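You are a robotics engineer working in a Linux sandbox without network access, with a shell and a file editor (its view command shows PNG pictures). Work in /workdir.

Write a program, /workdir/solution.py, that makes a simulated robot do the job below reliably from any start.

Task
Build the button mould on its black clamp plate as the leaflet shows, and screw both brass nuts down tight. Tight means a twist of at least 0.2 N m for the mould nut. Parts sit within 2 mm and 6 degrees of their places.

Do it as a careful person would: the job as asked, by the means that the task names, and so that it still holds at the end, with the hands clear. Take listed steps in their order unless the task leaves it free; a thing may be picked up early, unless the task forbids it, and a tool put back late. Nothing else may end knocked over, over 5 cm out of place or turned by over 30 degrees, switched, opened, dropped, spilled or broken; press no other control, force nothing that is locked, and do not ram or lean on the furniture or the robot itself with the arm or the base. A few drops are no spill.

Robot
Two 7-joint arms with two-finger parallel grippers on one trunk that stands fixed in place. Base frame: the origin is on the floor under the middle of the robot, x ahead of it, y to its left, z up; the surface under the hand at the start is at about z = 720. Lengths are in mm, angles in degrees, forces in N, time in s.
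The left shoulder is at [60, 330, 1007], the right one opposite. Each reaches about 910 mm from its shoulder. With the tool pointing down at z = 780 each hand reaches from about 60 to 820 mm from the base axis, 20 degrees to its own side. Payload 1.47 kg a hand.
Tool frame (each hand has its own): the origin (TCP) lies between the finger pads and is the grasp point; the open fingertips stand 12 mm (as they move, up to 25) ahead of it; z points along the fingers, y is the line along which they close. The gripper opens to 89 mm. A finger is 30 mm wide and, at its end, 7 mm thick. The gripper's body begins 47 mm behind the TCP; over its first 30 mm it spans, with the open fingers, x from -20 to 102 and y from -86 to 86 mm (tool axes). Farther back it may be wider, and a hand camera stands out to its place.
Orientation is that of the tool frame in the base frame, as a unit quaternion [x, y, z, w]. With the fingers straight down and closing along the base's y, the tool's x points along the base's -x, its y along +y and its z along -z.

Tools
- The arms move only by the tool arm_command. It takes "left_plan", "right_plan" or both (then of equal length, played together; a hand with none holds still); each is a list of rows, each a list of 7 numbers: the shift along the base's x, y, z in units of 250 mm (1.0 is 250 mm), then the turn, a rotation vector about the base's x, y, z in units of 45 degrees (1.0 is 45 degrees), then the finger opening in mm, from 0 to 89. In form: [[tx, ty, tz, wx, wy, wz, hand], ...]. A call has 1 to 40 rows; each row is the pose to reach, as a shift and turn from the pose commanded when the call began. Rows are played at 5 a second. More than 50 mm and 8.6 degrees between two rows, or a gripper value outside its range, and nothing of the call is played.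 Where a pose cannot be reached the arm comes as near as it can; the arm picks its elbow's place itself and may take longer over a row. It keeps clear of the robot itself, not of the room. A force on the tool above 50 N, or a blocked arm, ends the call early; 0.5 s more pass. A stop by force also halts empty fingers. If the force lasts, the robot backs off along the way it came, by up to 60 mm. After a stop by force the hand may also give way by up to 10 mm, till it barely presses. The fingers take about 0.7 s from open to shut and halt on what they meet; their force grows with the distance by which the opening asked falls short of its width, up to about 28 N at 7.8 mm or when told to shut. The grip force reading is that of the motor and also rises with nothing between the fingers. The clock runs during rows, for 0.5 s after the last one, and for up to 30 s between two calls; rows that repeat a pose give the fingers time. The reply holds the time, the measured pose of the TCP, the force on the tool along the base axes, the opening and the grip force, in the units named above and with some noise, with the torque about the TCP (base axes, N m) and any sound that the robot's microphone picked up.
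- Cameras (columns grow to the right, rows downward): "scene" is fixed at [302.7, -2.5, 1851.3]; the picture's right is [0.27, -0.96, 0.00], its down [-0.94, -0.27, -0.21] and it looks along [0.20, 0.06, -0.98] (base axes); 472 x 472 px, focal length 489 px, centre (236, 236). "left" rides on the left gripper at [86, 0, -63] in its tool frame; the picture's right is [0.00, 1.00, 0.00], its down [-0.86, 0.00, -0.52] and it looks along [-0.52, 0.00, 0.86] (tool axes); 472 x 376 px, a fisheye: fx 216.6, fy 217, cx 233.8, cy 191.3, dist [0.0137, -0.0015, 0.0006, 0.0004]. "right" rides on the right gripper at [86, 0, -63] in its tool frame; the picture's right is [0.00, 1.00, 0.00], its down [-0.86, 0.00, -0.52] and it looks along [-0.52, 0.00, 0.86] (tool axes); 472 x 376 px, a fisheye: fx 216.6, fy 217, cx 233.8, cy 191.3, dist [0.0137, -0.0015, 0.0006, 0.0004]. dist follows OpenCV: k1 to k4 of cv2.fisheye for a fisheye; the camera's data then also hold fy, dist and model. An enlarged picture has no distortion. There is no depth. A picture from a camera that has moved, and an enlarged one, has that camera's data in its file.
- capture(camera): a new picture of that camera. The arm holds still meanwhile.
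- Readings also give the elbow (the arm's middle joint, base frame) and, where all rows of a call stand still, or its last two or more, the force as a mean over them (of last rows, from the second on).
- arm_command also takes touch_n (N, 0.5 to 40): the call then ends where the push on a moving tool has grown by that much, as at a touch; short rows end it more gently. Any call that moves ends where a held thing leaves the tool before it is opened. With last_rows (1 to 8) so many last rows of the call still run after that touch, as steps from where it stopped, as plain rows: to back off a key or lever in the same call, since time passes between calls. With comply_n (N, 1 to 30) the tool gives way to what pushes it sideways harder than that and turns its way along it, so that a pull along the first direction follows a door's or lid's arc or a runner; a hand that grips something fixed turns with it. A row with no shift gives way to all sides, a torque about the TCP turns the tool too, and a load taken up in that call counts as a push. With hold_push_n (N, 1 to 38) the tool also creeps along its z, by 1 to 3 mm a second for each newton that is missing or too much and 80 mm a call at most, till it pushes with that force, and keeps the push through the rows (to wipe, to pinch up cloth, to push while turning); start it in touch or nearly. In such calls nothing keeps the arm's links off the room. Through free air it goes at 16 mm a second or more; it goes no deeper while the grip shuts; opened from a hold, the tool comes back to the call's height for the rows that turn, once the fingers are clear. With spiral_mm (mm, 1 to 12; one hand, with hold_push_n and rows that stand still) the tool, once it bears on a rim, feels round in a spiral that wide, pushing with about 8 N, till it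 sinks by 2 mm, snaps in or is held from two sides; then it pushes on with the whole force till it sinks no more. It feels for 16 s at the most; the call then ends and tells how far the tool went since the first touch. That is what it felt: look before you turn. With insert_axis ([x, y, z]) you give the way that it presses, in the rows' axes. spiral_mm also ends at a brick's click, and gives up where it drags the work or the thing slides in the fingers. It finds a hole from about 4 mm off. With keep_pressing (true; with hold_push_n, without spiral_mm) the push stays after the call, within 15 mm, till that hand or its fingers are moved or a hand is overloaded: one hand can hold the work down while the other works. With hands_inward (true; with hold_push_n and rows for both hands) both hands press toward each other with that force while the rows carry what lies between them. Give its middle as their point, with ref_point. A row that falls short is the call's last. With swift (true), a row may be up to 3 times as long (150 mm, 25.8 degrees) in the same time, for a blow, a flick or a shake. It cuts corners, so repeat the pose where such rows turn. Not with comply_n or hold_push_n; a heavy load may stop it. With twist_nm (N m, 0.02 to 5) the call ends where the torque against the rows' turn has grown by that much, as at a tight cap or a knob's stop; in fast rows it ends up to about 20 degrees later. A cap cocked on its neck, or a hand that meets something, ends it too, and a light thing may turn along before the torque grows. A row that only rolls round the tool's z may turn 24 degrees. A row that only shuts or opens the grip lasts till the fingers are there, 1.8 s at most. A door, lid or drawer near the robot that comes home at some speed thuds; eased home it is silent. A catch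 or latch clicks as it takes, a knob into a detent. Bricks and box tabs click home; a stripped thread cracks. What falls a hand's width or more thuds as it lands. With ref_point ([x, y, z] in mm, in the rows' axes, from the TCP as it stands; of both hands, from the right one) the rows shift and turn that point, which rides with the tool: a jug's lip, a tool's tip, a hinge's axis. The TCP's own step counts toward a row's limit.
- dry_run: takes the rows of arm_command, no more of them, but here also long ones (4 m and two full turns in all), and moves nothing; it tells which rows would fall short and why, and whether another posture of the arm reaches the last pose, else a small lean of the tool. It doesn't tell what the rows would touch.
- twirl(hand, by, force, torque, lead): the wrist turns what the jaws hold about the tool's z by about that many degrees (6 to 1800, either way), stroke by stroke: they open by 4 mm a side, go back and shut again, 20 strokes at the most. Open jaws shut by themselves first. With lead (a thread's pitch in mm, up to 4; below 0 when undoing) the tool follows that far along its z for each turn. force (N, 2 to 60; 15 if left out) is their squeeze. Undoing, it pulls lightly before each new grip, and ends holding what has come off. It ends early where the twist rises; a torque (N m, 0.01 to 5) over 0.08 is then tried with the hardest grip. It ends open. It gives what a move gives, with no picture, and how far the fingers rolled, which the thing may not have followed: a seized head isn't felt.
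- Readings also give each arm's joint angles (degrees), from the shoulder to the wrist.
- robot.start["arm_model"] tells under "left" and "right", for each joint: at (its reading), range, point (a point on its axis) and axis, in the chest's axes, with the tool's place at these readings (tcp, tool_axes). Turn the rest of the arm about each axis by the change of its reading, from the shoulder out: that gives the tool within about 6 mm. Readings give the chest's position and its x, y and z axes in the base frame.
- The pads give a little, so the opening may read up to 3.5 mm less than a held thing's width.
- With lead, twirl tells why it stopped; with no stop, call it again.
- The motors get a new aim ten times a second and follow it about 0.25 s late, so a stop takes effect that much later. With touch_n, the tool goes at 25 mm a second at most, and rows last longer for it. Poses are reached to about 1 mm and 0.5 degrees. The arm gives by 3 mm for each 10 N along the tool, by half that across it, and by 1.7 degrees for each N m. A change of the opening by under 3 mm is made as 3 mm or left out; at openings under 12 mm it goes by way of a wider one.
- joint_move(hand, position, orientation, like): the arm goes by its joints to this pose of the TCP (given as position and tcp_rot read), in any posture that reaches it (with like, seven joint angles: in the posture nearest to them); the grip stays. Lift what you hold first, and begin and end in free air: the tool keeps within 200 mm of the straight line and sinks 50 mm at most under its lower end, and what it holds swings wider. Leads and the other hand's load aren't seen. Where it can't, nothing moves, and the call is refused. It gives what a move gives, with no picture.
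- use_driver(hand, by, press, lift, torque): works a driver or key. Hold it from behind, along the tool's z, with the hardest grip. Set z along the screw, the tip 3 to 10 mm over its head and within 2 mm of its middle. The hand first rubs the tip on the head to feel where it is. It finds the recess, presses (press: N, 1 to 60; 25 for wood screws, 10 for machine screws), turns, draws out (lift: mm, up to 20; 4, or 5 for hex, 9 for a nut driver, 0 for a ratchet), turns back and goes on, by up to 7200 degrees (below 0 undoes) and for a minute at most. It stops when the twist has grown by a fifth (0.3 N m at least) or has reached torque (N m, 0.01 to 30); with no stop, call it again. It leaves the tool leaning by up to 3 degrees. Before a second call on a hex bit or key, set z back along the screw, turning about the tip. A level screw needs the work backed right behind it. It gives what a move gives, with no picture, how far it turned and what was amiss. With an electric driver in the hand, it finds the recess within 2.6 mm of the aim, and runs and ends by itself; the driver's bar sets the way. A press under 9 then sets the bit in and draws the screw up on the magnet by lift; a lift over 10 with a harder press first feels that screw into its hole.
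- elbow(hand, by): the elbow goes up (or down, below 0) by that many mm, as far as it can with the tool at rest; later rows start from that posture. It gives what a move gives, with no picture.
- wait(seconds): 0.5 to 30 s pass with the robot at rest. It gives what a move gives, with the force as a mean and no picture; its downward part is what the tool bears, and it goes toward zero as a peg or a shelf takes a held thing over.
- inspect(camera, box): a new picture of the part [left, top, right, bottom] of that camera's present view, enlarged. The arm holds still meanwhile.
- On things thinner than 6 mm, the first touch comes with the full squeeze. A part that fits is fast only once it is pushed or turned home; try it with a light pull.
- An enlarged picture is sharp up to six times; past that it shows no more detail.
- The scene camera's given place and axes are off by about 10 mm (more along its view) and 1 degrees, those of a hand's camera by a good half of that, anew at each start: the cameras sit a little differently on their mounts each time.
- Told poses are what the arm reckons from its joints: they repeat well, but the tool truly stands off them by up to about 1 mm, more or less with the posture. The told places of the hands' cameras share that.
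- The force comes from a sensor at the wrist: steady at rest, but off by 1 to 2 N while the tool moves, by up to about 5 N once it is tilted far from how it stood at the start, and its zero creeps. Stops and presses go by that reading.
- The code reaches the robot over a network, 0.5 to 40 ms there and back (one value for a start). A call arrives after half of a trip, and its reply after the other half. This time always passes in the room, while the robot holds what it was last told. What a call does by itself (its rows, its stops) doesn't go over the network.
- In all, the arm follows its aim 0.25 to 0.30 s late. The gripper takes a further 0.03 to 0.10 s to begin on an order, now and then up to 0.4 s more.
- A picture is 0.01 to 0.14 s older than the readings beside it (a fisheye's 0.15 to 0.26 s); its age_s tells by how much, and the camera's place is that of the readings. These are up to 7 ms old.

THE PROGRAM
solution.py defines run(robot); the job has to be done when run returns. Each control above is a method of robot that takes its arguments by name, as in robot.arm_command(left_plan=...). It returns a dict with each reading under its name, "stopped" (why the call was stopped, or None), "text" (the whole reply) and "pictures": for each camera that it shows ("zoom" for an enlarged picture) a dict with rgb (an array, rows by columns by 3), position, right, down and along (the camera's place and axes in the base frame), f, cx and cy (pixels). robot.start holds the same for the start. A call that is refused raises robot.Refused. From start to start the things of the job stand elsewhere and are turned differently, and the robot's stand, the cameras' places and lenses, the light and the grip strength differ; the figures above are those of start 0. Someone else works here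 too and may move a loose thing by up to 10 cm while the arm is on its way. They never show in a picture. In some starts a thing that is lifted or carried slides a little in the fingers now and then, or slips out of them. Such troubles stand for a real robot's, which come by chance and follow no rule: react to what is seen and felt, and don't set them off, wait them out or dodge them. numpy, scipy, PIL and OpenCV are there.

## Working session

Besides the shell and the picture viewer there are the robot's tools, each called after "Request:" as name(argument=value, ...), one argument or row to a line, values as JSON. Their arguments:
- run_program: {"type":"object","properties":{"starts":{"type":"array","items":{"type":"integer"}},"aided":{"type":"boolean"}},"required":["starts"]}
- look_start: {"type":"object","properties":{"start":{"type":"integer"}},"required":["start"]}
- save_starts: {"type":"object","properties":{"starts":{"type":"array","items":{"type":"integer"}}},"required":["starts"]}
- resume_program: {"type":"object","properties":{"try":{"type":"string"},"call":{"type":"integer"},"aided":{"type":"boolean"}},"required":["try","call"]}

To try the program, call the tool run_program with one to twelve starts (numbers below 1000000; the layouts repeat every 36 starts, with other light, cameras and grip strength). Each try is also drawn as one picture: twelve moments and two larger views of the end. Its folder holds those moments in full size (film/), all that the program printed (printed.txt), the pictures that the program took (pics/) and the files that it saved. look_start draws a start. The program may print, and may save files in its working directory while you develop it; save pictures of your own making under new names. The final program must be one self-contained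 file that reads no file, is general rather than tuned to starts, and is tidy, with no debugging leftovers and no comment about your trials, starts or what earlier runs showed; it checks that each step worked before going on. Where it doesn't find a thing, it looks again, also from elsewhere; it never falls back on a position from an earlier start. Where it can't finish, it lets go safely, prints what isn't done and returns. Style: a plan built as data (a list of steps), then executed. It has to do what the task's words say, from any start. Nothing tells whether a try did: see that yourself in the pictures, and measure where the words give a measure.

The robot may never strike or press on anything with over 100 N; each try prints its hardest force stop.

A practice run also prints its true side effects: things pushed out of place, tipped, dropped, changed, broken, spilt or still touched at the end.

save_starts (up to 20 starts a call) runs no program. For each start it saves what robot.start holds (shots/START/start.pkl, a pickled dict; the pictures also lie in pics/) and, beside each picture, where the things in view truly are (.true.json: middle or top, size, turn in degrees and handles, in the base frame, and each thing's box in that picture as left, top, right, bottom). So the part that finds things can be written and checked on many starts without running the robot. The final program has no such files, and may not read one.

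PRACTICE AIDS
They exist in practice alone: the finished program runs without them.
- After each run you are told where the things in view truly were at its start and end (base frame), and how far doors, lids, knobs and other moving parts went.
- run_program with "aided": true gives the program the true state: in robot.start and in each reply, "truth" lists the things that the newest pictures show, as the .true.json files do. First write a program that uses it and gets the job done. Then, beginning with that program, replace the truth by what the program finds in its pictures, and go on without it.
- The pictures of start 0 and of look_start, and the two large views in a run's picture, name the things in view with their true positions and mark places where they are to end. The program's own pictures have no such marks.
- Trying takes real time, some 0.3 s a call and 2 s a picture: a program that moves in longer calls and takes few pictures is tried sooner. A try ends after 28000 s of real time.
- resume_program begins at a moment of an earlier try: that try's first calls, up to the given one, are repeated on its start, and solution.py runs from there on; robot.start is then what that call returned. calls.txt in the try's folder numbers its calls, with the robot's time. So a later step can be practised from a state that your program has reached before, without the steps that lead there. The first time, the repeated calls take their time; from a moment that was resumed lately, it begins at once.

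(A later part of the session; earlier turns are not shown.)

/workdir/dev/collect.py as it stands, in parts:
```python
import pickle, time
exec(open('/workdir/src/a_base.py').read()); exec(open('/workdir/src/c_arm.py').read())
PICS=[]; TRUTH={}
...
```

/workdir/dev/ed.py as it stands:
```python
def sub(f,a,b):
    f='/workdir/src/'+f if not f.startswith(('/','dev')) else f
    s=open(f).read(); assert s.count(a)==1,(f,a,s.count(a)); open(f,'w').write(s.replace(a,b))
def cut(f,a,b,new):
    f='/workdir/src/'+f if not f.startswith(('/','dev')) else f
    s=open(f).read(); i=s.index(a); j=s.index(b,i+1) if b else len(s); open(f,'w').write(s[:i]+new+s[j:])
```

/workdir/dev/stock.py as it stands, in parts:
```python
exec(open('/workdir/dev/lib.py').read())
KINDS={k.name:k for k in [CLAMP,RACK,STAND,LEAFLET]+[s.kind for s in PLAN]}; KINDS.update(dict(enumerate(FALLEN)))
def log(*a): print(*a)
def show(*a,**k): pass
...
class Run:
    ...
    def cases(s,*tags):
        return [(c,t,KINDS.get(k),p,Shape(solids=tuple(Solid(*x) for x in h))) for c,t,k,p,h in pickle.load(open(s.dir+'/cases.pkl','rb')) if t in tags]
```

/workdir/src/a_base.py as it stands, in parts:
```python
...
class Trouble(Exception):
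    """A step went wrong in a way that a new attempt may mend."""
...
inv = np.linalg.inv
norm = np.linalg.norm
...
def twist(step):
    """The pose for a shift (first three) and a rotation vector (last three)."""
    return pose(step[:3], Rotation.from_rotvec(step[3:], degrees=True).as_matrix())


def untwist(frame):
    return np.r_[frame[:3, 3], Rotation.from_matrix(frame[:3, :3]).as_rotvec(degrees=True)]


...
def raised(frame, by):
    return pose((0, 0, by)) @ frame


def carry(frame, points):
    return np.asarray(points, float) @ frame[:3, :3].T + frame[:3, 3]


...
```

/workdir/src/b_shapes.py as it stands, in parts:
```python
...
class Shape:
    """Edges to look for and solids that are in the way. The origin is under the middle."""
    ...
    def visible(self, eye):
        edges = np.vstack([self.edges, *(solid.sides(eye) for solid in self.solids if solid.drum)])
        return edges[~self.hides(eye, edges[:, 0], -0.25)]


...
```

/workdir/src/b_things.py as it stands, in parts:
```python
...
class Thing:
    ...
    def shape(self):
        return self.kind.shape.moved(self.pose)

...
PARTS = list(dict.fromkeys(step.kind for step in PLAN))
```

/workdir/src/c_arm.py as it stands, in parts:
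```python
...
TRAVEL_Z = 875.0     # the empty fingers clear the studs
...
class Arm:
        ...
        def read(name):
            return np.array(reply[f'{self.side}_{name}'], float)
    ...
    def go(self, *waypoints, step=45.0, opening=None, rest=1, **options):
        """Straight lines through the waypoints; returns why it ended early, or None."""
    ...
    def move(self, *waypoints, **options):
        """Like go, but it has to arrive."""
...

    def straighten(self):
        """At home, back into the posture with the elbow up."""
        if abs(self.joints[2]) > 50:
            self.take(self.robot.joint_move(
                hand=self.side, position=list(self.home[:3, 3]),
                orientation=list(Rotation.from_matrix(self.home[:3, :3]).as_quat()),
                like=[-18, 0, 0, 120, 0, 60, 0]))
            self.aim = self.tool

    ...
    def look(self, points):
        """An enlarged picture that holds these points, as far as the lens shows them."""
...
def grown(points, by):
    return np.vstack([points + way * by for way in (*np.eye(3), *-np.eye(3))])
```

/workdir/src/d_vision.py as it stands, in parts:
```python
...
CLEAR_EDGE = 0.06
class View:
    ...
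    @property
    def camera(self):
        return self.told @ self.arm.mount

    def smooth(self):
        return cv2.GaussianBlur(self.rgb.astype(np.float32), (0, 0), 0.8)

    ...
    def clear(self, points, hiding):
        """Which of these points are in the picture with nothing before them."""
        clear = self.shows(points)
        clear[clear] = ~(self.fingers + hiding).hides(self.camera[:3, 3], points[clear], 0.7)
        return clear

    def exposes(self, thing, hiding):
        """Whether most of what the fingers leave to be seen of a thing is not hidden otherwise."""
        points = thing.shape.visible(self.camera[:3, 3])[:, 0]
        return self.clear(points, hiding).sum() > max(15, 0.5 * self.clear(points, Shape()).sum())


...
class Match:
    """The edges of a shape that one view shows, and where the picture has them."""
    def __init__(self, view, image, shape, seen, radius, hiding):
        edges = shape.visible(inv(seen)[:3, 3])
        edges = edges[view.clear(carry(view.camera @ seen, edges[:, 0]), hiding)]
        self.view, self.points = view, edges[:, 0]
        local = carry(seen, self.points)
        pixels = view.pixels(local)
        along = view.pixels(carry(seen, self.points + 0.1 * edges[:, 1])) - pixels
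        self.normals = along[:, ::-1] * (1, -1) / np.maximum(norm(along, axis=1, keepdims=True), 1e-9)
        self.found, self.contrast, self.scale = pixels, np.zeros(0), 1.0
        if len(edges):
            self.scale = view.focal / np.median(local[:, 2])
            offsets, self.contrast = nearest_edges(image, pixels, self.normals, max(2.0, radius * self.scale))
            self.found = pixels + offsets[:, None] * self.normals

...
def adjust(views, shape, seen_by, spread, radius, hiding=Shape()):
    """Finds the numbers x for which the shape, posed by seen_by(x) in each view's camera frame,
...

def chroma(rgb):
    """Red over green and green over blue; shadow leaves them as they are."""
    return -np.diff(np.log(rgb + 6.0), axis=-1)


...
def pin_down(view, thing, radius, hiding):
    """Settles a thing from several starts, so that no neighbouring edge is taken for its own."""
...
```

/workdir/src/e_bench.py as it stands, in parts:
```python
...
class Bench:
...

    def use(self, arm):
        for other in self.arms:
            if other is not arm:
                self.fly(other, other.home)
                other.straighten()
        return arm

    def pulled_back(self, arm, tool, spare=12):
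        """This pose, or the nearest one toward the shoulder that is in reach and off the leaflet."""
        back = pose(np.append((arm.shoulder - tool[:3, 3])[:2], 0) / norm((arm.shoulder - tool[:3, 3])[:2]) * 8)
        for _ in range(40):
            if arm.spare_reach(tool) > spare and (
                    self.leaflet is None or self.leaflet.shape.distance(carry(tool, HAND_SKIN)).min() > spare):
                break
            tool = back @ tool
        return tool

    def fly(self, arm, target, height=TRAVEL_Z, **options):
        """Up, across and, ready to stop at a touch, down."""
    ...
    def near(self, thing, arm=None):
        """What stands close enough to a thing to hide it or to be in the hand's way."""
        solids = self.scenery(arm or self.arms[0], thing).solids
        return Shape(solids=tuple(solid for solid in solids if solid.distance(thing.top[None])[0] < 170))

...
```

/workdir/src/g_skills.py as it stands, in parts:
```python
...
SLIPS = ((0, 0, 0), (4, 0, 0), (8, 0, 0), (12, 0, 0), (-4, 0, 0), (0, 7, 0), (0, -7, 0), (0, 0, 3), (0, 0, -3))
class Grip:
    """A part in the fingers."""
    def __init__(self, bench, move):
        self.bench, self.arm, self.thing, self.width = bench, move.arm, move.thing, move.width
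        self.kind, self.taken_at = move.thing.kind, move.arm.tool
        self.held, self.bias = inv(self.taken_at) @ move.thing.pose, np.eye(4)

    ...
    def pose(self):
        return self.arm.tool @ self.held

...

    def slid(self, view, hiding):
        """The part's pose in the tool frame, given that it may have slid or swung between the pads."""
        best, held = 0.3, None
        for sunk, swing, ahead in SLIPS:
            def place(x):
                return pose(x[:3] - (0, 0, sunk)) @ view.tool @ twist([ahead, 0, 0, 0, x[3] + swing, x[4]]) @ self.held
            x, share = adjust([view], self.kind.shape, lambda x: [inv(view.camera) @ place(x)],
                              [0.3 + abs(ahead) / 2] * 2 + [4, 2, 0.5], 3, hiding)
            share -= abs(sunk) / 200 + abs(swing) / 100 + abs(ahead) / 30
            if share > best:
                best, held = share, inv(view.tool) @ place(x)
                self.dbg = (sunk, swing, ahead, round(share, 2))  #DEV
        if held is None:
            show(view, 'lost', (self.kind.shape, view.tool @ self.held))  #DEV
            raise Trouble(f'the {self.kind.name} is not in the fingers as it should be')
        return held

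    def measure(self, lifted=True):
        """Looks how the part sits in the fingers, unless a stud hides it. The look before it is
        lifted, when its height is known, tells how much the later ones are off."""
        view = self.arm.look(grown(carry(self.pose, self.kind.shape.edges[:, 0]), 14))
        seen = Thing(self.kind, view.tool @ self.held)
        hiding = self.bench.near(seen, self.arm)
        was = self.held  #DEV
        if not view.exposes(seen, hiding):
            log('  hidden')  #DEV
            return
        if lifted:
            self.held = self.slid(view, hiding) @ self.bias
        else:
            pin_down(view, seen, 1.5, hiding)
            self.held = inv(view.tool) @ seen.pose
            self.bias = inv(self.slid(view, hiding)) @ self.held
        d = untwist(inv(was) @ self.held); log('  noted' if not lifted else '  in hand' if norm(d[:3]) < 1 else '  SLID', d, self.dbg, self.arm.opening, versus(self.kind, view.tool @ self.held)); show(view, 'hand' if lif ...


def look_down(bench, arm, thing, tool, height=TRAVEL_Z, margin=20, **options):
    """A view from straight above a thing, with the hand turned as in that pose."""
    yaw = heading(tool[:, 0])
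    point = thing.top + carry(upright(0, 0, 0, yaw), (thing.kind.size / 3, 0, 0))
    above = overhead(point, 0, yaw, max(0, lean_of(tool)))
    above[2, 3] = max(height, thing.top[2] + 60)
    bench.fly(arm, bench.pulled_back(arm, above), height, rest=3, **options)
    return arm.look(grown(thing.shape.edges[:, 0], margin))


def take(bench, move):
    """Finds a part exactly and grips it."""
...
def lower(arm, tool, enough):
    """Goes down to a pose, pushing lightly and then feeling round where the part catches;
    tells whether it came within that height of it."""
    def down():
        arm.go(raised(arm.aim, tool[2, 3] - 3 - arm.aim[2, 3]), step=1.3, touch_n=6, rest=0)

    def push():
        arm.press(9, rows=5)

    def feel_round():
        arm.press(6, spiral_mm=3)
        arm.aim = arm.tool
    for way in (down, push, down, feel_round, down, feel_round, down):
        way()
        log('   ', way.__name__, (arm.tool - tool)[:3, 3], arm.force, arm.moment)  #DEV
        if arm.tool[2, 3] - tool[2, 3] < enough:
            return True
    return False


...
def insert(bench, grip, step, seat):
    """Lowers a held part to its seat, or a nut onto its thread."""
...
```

```bash
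cd /workdir && cat > /tmp/e1.py <<'EOF'
import sys; sys.path.insert(0,'/workdir/dev')
from ed import *
cut('c_arm.py','    def straighten(self):','    def camera(self):','''    def twisted(self, elbow=90):
        """Whether the elbow has swung out by more than that, or the wrist has turned over."""
        return abs(self.joints[2]) > elbow or abs(self.joints[4]) > 90

    def straighten(self):
        """Goes home by the joints, into the posture with the elbow up."""
        self.go(raised(self.aim, max(0, self.home[2, 3] - self.aim[2, 3])))
        if self.tool[2, 3] < TRAVEL_Z + 25:
            raise Trouble(f'the {self.side} arm is stuck')
        self.take(self.robot.joint_move(
            hand=self.side, position=list(self.home[:3, 3]),
            orientation=list(Rotation.from_matrix(self.home[:3, :3]).as_quat()), like=[-18, 0, 0, 120, 0, 60, 0]))
        self.aim = self.tool

''')
cut('e_bench.py','    def use(self, arm):','    def pulled_back(','''    def park(self, arm):
        try:
            self.fly(arm, arm.home)
            if not arm.twisted(elbow=50):
                return
        except Trouble as trouble:
            print(f'Going home by the joints: {trouble}.')
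        arm.straighten()

    def use(self, arm):
        """Clears the way for one arm."""
        for other in self.arms:
            if other is not arm or arm.twisted():
                self.park(other)
        return arm

''')
sub('d_vision.py','self.view, self.points = view, edges[:, 0]','self.view, self.points, self.ways = view, edges[:, 0], edges[:, 1]')
sub('d_vision.py','def chroma(','''def as_seen(view, thing, hiding):
    """A thing's edges toward this view, moved to just where the picture has them, in its own frame."""
    seen = inv(view.camera) @ thing.pose
    match = Match(view, view.smooth(), thing.kind.shape, seen, 0.9, hiding)
    points = carry(seen, match.points)
    points[:, :2] = (match.found - view.centre) / view.focal * points[:, 2:]
    shown = np.stack([carry(inv(seen), points), match.ways], 1)[match.contrast > CLEAR_EDGE]
    rest = thing.kind.shape.visible(inv(seen)[:3, 3])
    return Shape(np.vstack([shown, rest[~view.clear(carry(thing.pose, rest[:, 0]), hiding)]]))


def chroma(''')
sub('g_skills.py','self.held, self.bias = inv(self.taken_at) @ move.thing.pose, np.eye(4)','self.held, self.outline = inv(self.taken_at) @ move.thing.pose, self.kind.shape')
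cut('g_skills.py','    def slid(','def look_down','''    def slid(self, view, hiding):
        """The part's pose in the tool frame, given that it may have slid or swung between the pads."""
        best, held = 0.3, None
        for sunk, swing, ahead in SLIPS:
            def place(x):
                return pose(x[:3] - (0, 0, sunk)) @ view.tool @ twist([ahead, 0, 0, 0, x[3] + swing, x[4]]) @ self.held
            x, share = adjust([view], self.outline, lambda x: [inv(view.camera) @ place(x)],
                              [0.3 + abs(ahead) / 2] * 2 + [4, 2, 0.5], 2.5, hiding)
            share -= abs(sunk) / 150 + 0.15 * bool(swing or ahead)
            if share > best:
                best, held = share, inv(view.tool) @ place(x)
                self.dbg = (sunk, swing, ahead, round(share, 2))  #DEV
        if held is None:
            show(view, 'lost', (self.kind.shape, view.tool @ self.held))  #DEV
            raise Trouble(f'the {self.kind.name} is not in the fingers as it should be')
        return held

    def measure(self, lifted=True):
        """Looks how the part sits in the fingers, unless a stud hides it. The look before it is
        lifted, while its height is known, gives the outline that the later ones follow."""
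        view = self.arm.look(grown(carry(self.pose, self.kind.shape.edges[:, 0]), 14))
        seen = Thing(self.kind, view.tool @ self.held)
        hiding = self.bench.near(seen, self.arm)
        was, self.dbg = self.held, ''  #DEV
        if not view.exposes(seen, hiding):
            log('  hidden')  #DEV
            return
        if lifted:
            self.held = self.slid(view, hiding)
        else:
            pin_down(view, seen, 1.5, hiding)
            self.held, self.outline = inv(view.tool) @ seen.pose, as_seen(view, seen, hiding)
        d = untwist(inv(was) @ self.held); log('  noted' if not lifted else '  in hand' if norm(d[:3]) < 1 else '  SLID', d, self.dbg, self.arm.opening, versus(self.kind, view.tool @ self.held)); show(view, 'hand' if lifted else 'note', (self.kind.shape, view.tool @ self.held), hiding=hiding)  #DEV


''')
cut('g_skills.py','    for way in (down, push','    return False','''    for ways in ([down], [push, down], [feel_round, down], [feel_round, down]):
        for way in ways:
            way()
            log('   ', way.__name__, (arm.tool - tool)[:3, 3], arm.force, arm.moment)  #DEV
        if arm.tool[2, 3] - tool[2, 3] < enough:
            return True
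''')
EOF
python /tmp/e1.py; cat > dev/q3.py <<'EOF'
exec(open('/workdir/dev/stock.py').read())
import re
def versus(*a): return ''
rows=[]
for name in sys.argv[1:]:
    R=Run(name); tr={}
    for l in open(R.dir+'/log.txt'):
        m=re.match(r'\[(\d+) .*(noted|in hand|SLID).*truth \[(.*)\]',l)
        if m: tr[int(m[1])]=np.array(m[3].split(),float)
    g=None
    for c,tag,kind,p,hid in R.cases('note','hand'):
        v=R.view(c)
        T=inv(v.tool)@p@pose(tr[c]) if c in tr else None
        if tag=='note':
            g=Grip.__new__(Grip); g.kind=kind; g.held=first=inv(v.tool)@p; g.outline=as_seen(v,Thing(kind,p),hid); T0=T; continue
        try: g.held=g.slid(v,hid)
        except Trouble: print(name,c,kind.name,'LOST'); continue
        d=untwist(inv(first)@g.held); old=untwist(inv(first)@inv(v.tool)@p)
        td=(inv(first)[:3,:3]@(T-T0)[:3,3]) if T is not None and T0 is not None else np.zeros(3)
        rows.append((kind.name,*d,g.dbg[3]))
        if np.abs(d[:3]).max()>0.7 or np.abs(td).max()>2.2 or g.dbg[3]<0.7: print(name,c,kind.name,d[[0,1,2,4]],g.dbg,'old',old[[0,2,4]],'true',td)
for k in PARTS:
    a=np.array([r[1:] for r in rows if r[0]==k.name]); print(k.name,len(a),'median abs',np.median(np.abs(a),0),'min share',a[:,-1].min())
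EOF
python dev/q3.py 024_start6 024_start7 024_start8 024_start9 024_start10 024_start11 | cut -c1-160
```

```text
024_start6 321 riser block [ 0.2  -0.03 -3.71 -0.31] (0, 0, 0, 1.0) old [ 0.18 -3.73 -0.32] true [ 0.15  1.04 -4.  ]
024_start6 327 riser block [-0.79 -0.01 -3.93  1.12] (0, 0, 0, 0.99) old [-1.15 -4.17  1.41] true [-0.65  1.46 -3.74]
024_start6 352 riser block [-0.81  0.03 -0.44  0.82] (0, 0, 0, 1.0) old [-0.5  -0.36  0.47] true [-0.61  0.49 -0.35]
024_start7 124 ejector pin LOST
024_start7 127 ejector pin LOST
024_start7 147 ejector pin [ 0.02  0.09 -0.16 -0.17] (0, 0, 0, 0.46) old [-13.47 -43.13   9.88] true [-12.56   0.72 -44.12]
024_start7 150 ejector pin [0.85 0.16 5.47 0.09] (-4, 0, 0, 0.47) old [-13.99 -43.11  10.31] true [-13.37  -0.08 -43.29]
024_start8 156 ejector pin [ 0.12  0.01  5.31 -0.15] (-4, 0, 0, 0.4) old [ -6.25 -40.65   0.39] true [ -7.57  -0.84 -41.2 ]
024_start8 160 ejector pin [0.04 0.01 5.   0.06] (0, 0, 0, 0.33) old [ -6.19 -40.63   0.35] true [ -8.04  -0.67 -40.  ]
024_start8 180 ejector pin [ 0.   -0.01  4.97  0.19] (0, 0, 0, 0.56) old [ -6.14 -41.03   0.11] true [ -7.2   -0.04 -41.08]
024_start8 183 ejector pin [0.02 0.01 5.4  0.12] (0, 0, 0, 0.41) old [ -6.53 -41.26   0.43] true [ -8.04  -0.41 -41.07]
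024_start8 341 core plate [-0.78 -0.02 -4.61  2.42] (0, 0, 0, 0.99) old [-0.82 -4.55  2.35] true [-0.64 -0.1  -4.52]
024_start8 345 core plate [-0.68  0.01 -4.59  2.36] (0, 0, 0, 0.96) old [-0.67 -4.56  2.35] true [-0.94  0.   -4.69]
024_start8 598 mould nut [ 0.02 -0.02  0.04 -0.04] (0, 0, 0, 0.99) old [0.01 0.04 0.  ] true [-249.19  -39.98 -112.02]
024_start8 601 mould nut [ 0.02  0.01 -0.27 -0.02] (0, 0, 0, 0.96) old [ 0.01 -0.27  0.03] true [-248.83  -40.06  -97.78]
024_start9 109 ejector pin LOST
024_start9 112 ejector pin [ 0.12 -0.3  -8.29 -0.1 ] (4, 0, 0, 0.35) old [ -5.99 -41.18   0.42] true [ -4.69  -0.68 -40.77]
024_start9 131 ejector pin LOST
024_start9 134 ejector pin LOST
024_start9 333 core insert [ 0.79  0.03  1.34 -1.58] (0, 0, 0, 0.95) old [ 8.43  6.69 -8.8 ] true [ 1.81 -0.4   0.51]
024_start9 339 core insert [ 1.06  0.04  1.47 -2.17] (0, 0, 0, 0.99) old [10.36  8.41 -9.11] true [1.48 0.2  1.31]
024_start9 442 cavity plate [-0.01  0.03 -0.15  0.03] (0, 0, 0, 1.0) old [-0.09 -0.31  0.12] true [-0.74 -2.21  0.31]
024_start10 110 ejector pin LOST
024_start10 113 ejector pin LOST
024_start10 132 ejector pin [ 0.07 -0.13  3.56 -0.28] (-4, 0, 0, 0.36) old [ -5.36 -41.26  -0.14] true [ -6.18   0.43 -41.34]
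024_start10 135 ejector pin [ 0.06 -0.14  6.39 -0.25] (-4, 0, 0, 0.34) old [ -5.66 -41.31   0.12] true [ -5.49   0.93 -40.93]
024_start10 324 core insert [-0.88 -0.04 -0.1   1.49] (0, 0, 0, 0.87) old [-6.56 -3.69  6.88] true [-0.95  0.33  0.76]
024_start10 330 core insert [-1.92 -0.01 -0.69  3.19] (0, 0, 0, 0.96) old [-4.87 -3.22  4.75] true [-0.96  0.26  0.25]
024_start10 344 core insert [-1.85  0.02 -1.16  3.1 ] (0, 0, 0, 0.64) old [-5.9  -5.55  6.09] true [-1.91  0.63  1.13]
024_start10 347 core insert [-1.86  0.01 -1.16  3.19] (0, 0, 0, 0.73) old [-4.48 -3.21  8.18] true [-1.44  0.37  1.35]
024_start10 404 core insert [-1.    0.11 -0.74  1.64] (0, 0, 0, 0.9) old [-7.19 -4.26  7.63] true [-2.38 -0.23  0.97]
024_start10 410 core insert [-2.31  0.1  -0.91  3.82] (0, 0, 0, 0.95) old [-3.66 -1.11  7.49] true [-2.1  -0.33  0.74]
024_start10 418 core insert [-2.54  0.09 -0.93  4.2 ] (0, 0, 0, 0.74) old [-4.12 -1.99  8.17] true [-2.17 -0.64  1.04]
024_start10 437 guide pillar [ 0.44  0.07  0.34 -0.48] (0, 0, 0, 0.94) old [-4.64 -2.13  5.37] true [-2.24  0.16  0.1 ]
024_start10 443 guide pillar [ 0.42  0.01 -0.27 -0.5 ] (0, 0, 0, 0.85) old [-2.36  1.03  5.13] true [-3.48  0.41  0.46]
024_start11 129 ejector pin [ 0.3   0.08  5.14 -0.51] (-4, 0, 0, 0.57) old [ -5.2  -40.87  -0.21] true [ -4.55  -0.05 -40.94]
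024_start11 132 ejector pin [ 0.3   0.04  4.99 -0.65] (4, 0, 0, 0.41) old [ -5.37 -41.03  -0.06] true [ -4.9   -0.69 -41.34]
024_start11 154 ejector pin [ 1.09 -0.18  0.4  -0.87] (0, 0, 0, 0.97) old [ 1.28  0.22 -1.07] true [ 0.07 -0.45  0.27]
024_start11 323 core insert [-1.17 -0.04 -0.86  2.04] (0, 0, 0, 0.96) old [1.6  1.87 3.04] true [-0.64  0.55 -0.04]
024_start11 337 core insert [-0.93 -0.02 -0.75  1.81] (0, 0, 0, 0.96) old [3.6  4.16 3.9 ] true [-0.79  0.24  0.06]
024_start11 379 core insert [-0.8  -0.04 -0.37  1.37] (0, 0, 0, 0.88) old [-0.31  0.36  2.39] true [-0.92  0.16  0.21]
024_start11 421 core insert [ 0.33  0.    0.96 -0.76] (0, 0, 0, 1.0) old [ 3.24  3.33 -2.72] true [-0.1   0.9   0.19]
024_start11 480 core insert [ 0.21 -0.04  0.95 -0.52] (0, 0, 0, 0.97) old [ 3.17  3.25 -2.67] true [ 0.71 -0.01  0.09]
024_start11 587 cavity plate [ 1.33  0.25  0.45 -0.84] (0, 0, 0, 0.91) old [ 1.78  0.92 -1.13] true [1.54 0.02 1.19]
ejector plate 12 median abs [0.03 0.02 0.06 0.01 0.06 0.05 1.  ] min share 0.99
ejector pin 18 median abs [0.11 0.08 4.27 0.01 0.16 0.07 0.52] min share 0.33
retainer plate 6 median abs [0.04 0.02 0.08 0.   0.05 0.01 1.  ] min share 1.0
return spring 9 median abs [0.04 0.02 0.04 0.   0.07 0.   1.  ] min share 1.0
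riser block 27 median abs [0.09 0.02 0.11 0.01 0.06 0.04 1.  ] min share 0.97
core plate 10 median abs [0.05 0.02 0.03 0.01 0.05 0.04 0.96] min share 0.94
core insert 43 median abs [0.21 0.03 0.1  0.   0.3  0.   0.98] min share 0.64
guide pillar 20 median abs [0.32 0.04 0.15 0.   0.33 0.02 1.  ] min share 0.85
cavity plate 10 median abs [0.05 0.03 0.11 0.   0.05 0.01 1.  ] min share 0.91
sprue bush 10 median abs [0.04 0.02 0.04 0.   0.04 0.   0.98] min share 0.94
locating ring 10 median abs [0.07 0.02 0.11 0.   0.12 0.   0.97] min share 0.84
mould nut 20 median abs [0.02 0.01 0.05 0.   0.04 0.   0.98] min share 0.94
```

```bash
cd /workdir && wc -l src/*.py dev/*.py && cat src/a_base.py src/b_things.py
```

```text
    82 src/a_base.py
   149 src/b_shapes.py
   161 src/b_things.py
   170 src/c_arm.py
   223 src/d_vision.py
   237 src/e_bench.py
   141 src/f_planner.py
   384 src/g_skills.py
    11 dev/build.py
    40 dev/collect.py
     6 dev/ed.py
    95 dev/hooks.py
    32 dev/kinds0.py
    20 dev/lib.py
    48 dev/lib0.py
    24 dev/m10.py
    14 dev/m11.py
    17 dev/m12.py
    12 dev/m13.py
    24 dev/m14.py
    28 dev/m5.py
    19 dev/m6.py
    15 dev/m7.py
     7 dev/m8.py
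    26 dev/m9.py
    29 dev/meas0.py
    41 dev/meas1.py
    69 dev/meas2.py
    55 dev/meas3.py
    25 dev/meas4.py
    14 dev/mont.py
     9 dev/q1.py
    10 dev/q2.py
    23 dev/q3.py
    44 dev/stock.py
    24 dev/t1.py
    23 dev/t2.py
    83 dev/vis0.py
    15 dev/x1.py
    46 dev/x2.py
  2495 total
"""Builds the button mould on its clamp plate and screws both nuts down.

Every thing has a wire model that is fitted to the hand cameras' pictures. The plan (PLAN) is a
list of steps; for each one the program picks a hand and a grip that are in reach and clear of
the neighbours, fetches the part, measures it in the fingers, and feels it home.
Lengths are in mm, angles in degrees, forces in N.
"""
import itertools
from dataclasses import dataclass, field

import cv2
import numpy as np
from scipy.optimize import least_squares
from scipy.spatial.transform import Rotation

TABLE = 720.0
SIDES = ('left', 'right')


class Trouble(Exception):
    """A step went wrong in a way that a new attempt may mend."""


# ---------------------------------------------------------------------------------- geometry

inv = np.linalg.inv
norm = np.linalg.norm


def pose(place=(0, 0, 0), axes=None):
    frame = np.eye(4)
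    frame[:3, 3] = place
    if axes is not None:
        frame[:3, :3] = axes
    return frame


def twist(step):
    """The pose for a shift (first three) and a rotation vector (last three)."""
    return pose(step[:3], Rotation.from_rotvec(step[3:], degrees=True).as_matrix())


def untwist(frame):
    return np.r_[frame[:3, 3], Rotation.from_matrix(frame[:3, :3]).as_rotvec(degrees=True)]


def blend(start, end, part):
    return start @ twist(part * untwist(inv(start) @ end))


def upright(x, y, z=TABLE, yaw=0.0):
    return twist([x, y, z, 0, 0, yaw])


def raised(frame, by):
    return pose((0, 0, by)) @ frame


def carry(frame, points):
    return np.asarray(points, float) @ frame[:3, :3].T + frame[:3, 3]


def heading(vector):
    return np.degrees(np.arctan2(vector[1], vector[0]))


def wrap(angle, period=360.0):
    return (angle + period / 2) % period - period / 2


def gap(a, b):
    """Distance of two poses, seen from above."""
    return norm(a[:2, 3] - b[:2, 3])


def tool_axes(yaw, lean=0.0):
    """Fingers down, the camera on the side that yaw names; lean tips the fingers that way."""
    return Rotation.from_euler('ZY', [yaw, -lean], degrees=True).as_matrix() @ np.diag([1., -1, -1])


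def lean_of(tool):
    return np.degrees(np.arcsin(tool[2, 0]))


# ------------------------------------------------------------------------------------ things

@dataclass(eq=False)
class Kind:
    name: str
    shape: Shape
    face: Shape             # a line on its top face
    colour: tuple           # of that face, against the table
    symmetry: float = 0     # the turn that leaves it as it was; 0 for a round thing
    width: float = 0        # between the fingers, along its y
    tips: float = 0         # height of the fingertips over its foot

    def __post_init__(self):
        self.part = self
        self.height = self.level = self.face.edges[0, 0, 2]
        self.size = norm(self.shape.edges[:, 0, :2], axis=1).max()
        self.yaw_step = max(3.0, 100 / self.size)

    def yaws(self):
        return np.arange(0, max(self.symmetry, 1), self.yaw_step)

    def alike(self, place):
        """The poses that look the same as this one."""
        return [place @ upright(0, 0, 0, yaw) for yaw in np.arange(0, 360, self.symmetry or 15)]


class Fallen(Kind):
    """A part whose top has tipped toward +x by `tip`; its outline is seen at the height `level`.
    It is taken with the fingertips `ahead` of its middle, and turned back by `lift`."""

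    def __init__(self, part, tip, symmetry, level, width, ahead, lift):
        rest = twist([0, 0, 0, 0, tip, 0]) @ pose((0, 0, -part.height / 2))
        self.rest = raised(rest, -carry(rest, part.shape.skin())[:, 2].min())
        face = Shape(stroke(np.array([0, 0, 2]), (0, 0, part.height - 2))) if symmetry else part.face
        rims = [circle(solid.half[0] - inward, solid.frame[2, 3] + end * (solid.half[2] - back))
                for solid in part.shape.solids if solid.drum for end in (1, -1) for inward, back in ((0, .9), (.9, 0))]
        bores = part.shape.distance(part.shape.edges[:, 0] * (1.4, 1.4, 1)) < 0.1
        shape = sum(rims, Shape(part.shape.edges[bores | (not rims)], part.shape.solids)).moved(self.rest)
        super().__init__(f'fallen {part.name}', shape, face.moved(self.rest), part.colour, symmetry, width, 1)
        self.part, self.level, self.ahead, self.lift = part, level, ahead, lift
        self.height = shape.skin()[:, 2].max()


GREY, BRASS, WOOD = (-.18, -.19), (-.04, .31), (-.09, -.03)
BOLT = polygon([(5.55 * np.sin(a), 5.55 * np.cos(a), 17.7) for a in np.arange(6) * np.pi / 3])
CLAMP = Kind('clamp plate', block(200, 96, 14, .5) + BOLT.paired(90, 37) + BOLT.paired(90, -37)
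             + drum(4, 14, 104, 1).paired(63) + drum(3, 14, 60, 1.1).paired(38)
             + drum(3, 14, 23, 1.1).paired(63, 17) + drum(3, 14, 23, 1.1).paired(63, -17),
             rectangle(186, 84, 14), (-.15, -.16), 180)
RACK = Kind('pin rack', block(190, 40, 16) + circle(5.8, 16).paired(72) + circle(5.8, 16).paired(24),
            rectangle(180, 30, 16), WOOD, 180)
STAND = Kind('wooden block', block(40, 40, 25) + circle(4.5, 25), rectangle(30, 30, 25), WOOD, 90)
SLOPE = twist([0, 0, 1, 60, 0, 0])
LEAFLET = Kind('leaflet', block(420, 320, 2).moved(SLOPE @ pose((0, 160, -2))),
               Shape(stroke(np.array([-210, 2, 1]), (210, 2, 1))), (-.15, -.12), 360)

EJECTOR = Kind('ejector plate', plate(96, 50, 10) + circle(3.45, 10).paired(38) + circle(6.7, 10).paired(17),
               rectangle(88, 42, 10), (.62, -.07), 180, 50, 2.5)
RETAINER = Kind('retainer plate', plate(96, 50, 10) + circle(3.3, 10).paired(38) + circle(3.3, 10).paired(17),
                rectangle(88, 42, 10), (-.63, .17), 180, 50, 2.5)
CORNER = Shape(stroke(np.zeros(3), (0, 0, 36)))
RISER = Kind('riser block', plate(26, 54, 36) + circle(4.45, 36) + circle(3.5, 36).paired(0, 17)
             + CORNER.paired(13, 27) + CORNER.paired(13, -27),
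             rectangle(18, 46, 36), (-.55, -.56), 180, 54, 24)
CORE = Kind('core plate', plate(152, 54, 18) + circle(4.5, 18).paired(63) + circle(3.5, 18).paired(38)
            + circle(12.5, 18).paired(17) + circle(5.4, 18).paired(49, 16), rectangle(144, 46, 18), GREY, 180, 54, 5)
CAVITY = Kind('cavity plate', plate(152, 54, 22) + circle(4.4, 22).paired(63) + circle(5.3, 22).paired(49, 16)
              + circle(4.1, 22), rectangle(144, 46, 22), BRASS, 180, 54, 6)
PIN = Kind('ejector pin', drum(6, 0, 4) + drum(3, 4, 59.5, 1), circle(1, 59.5), GREY, 0, 6, 42)
RACKED_PIN = Kind('ejector pin', PIN.shape + circle(5.8, 12.8), PIN.face, GREY)
SPRING = Kind('return spring', drum(7, 0, 16) + circle(7, 0) + circle(3.6, 16), circle(5.3, 16), (-.04, .62), 0, 14, 5)
INSERT = Kind('core insert', drum(12, 0, 8) + circle(12, 0) + drum(9, 8, 20, 1) + circle(3.9, 20).at((0, 0, 0), (0, 0, -20)),
              circle(6, 20), (.28, .26), 0, 18, 10.5)
PILLAR = Kind('guide pillar', drum(5, 0, 36, 1), circle(2, 36), GREY, 0, 10, 22)
SPRUE = Kind('sprue bush', drum(3.9, 0, 22) + drum(11, 22, 34, .8) + circle(11, 22) + circle(4.8, 34),
             circle(7.5, 34), GREY, 0, 22, 24.5)
RING = Kind('locating ring', drum(24, 0, 10, .7) + circle(24, 0) + circle(12.1, 10), circle(18, 10), GREY, 0, 48, 2.5)
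NUT = Kind('mould nut', drum(12.7, 0, 13.5, .7) + circle(4.9, 13.5), circle(8.5, 13.5), (0, .62), 0, 26, 3)
FALLEN = [Fallen(PIN, 93.2, 360, 4.5, 6, -8, 93), Fallen(SPRING, 90, 180, 7, 14, -2, 75),
          Fallen(RISER, 90, 180, 26, 54, 0, 75), Fallen(PILLAR, 90, 180, 5, 10, -1, 90),
          Fallen(INSERT, 105, 360, 11, 24, -2, 80), Fallen(INSERT, 180, 0, 20, 24, -4, 75),
          Fallen(SPRUE, 90, 360, 11, 22, 1, 90), Fallen(SPRUE, 72, 360, 10, 22, 1, 72),
          Fallen(SPRUE, 180, 0, 12, 22, -8, 75), Fallen(NUT, 90, 180, 12.7, 26, 2, 65)]


@dataclass(eq=False)
class Thing:
    kind: Kind
    pose: np.ndarray

    @property
    def shape(self):
        return self.kind.shape.moved(self.pose)

    @property
    def top(self):
        return carry(self.pose, (0, 0, self.kind.height))

    @property
    def astray(self):
        """Whether it has fallen over or lies on something else."""
        return self.kind is not self.kind.part or self.pose[2, 3] > TABLE + 6

    @property
    def middle(self):
        solids = self.shape.solids
        return np.average([solid.frame[:3, 3] for solid in solids], 0, [solid.half.prod() for solid in solids])

    def overlaps(self, shape):
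        return shape.distance(np.vstack([self.shape.skin(), self.middle])).min() < -1.5

    def drop_onto(self, shape):
        """Tips the thing till it rests on the table and on the low parts of a shape."""
        points, middle = self.shape.skin(), self.middle
        floor = np.full(len(points), TABLE)
        for solid in shape.solids:
            top = solid.frame[2, 3] + solid.half[2]
            if top < self.pose[2, 3] + 25:
                over = solid.distance(points * (1, 1, 0) + (0, 0, solid.frame[2, 3])) < -1
                floor[over] = np.maximum(floor[over], top)
        slopes = np.mgrid[-20:21, -20:21].reshape(2, -1).T / 40
        rises = (floor - points[:, 2] - slopes @ (points - middle)[:, :2].T).max(1)
        best = (rises + 2 * norm(slopes, axis=1)).argmin()
        tip = np.degrees(slopes[best, ::-1] * (1, -1))
        self.pose = raised(twist([*middle, *tip, 0]), rises[best]) @ pose(-middle) @ self.pose


def together(things):
    return sum((thing.shape for thing in things), Shape())


@dataclass(eq=False)
class Step:
    kind: Kind
    seat: tuple     # where its foot belongs, in the clamp plate's frame
    entry: float    # the height at which its foot first meets the mould


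PLAN = [
    Step(EJECTOR, (0, 0, 14), 60),
    Step(PIN, (17, 0, 20), 24),
    Step(PIN, (-17, 0, 20), 24),
    Step(RETAINER, (0, 0, 24), 79.5),
    Step(SPRING, (38, 0, 34), 60),
    Step(SPRING, (-38, 0, 34), 60),
    Step(RISER, (63, 0, 14), 104),
    Step(RISER, (-63, 0, 14), 104),
    Step(CORE, (0, 0, 50), 104),
    Step(INSERT, (17, 0, 60), 79.5),
    Step(INSERT, (-17, 0, 60), 79.5),
    Step(PILLAR, (49, 16, 54), 68),
    Step(PILLAR, (-49, -16, 54), 68),
    Step(CAVITY, (0, 0, 68), 104),
    Step(SPRUE, (0, 0, 68), 90),
    Step(RING, (0, 0, 90), 102),
    Step(NUT, (63, 0, 90), 104),
    Step(NUT, (-63, 0, 90), 104),
]
PARTS = list(dict.fromkeys(step.kind for step in PLAN))
```

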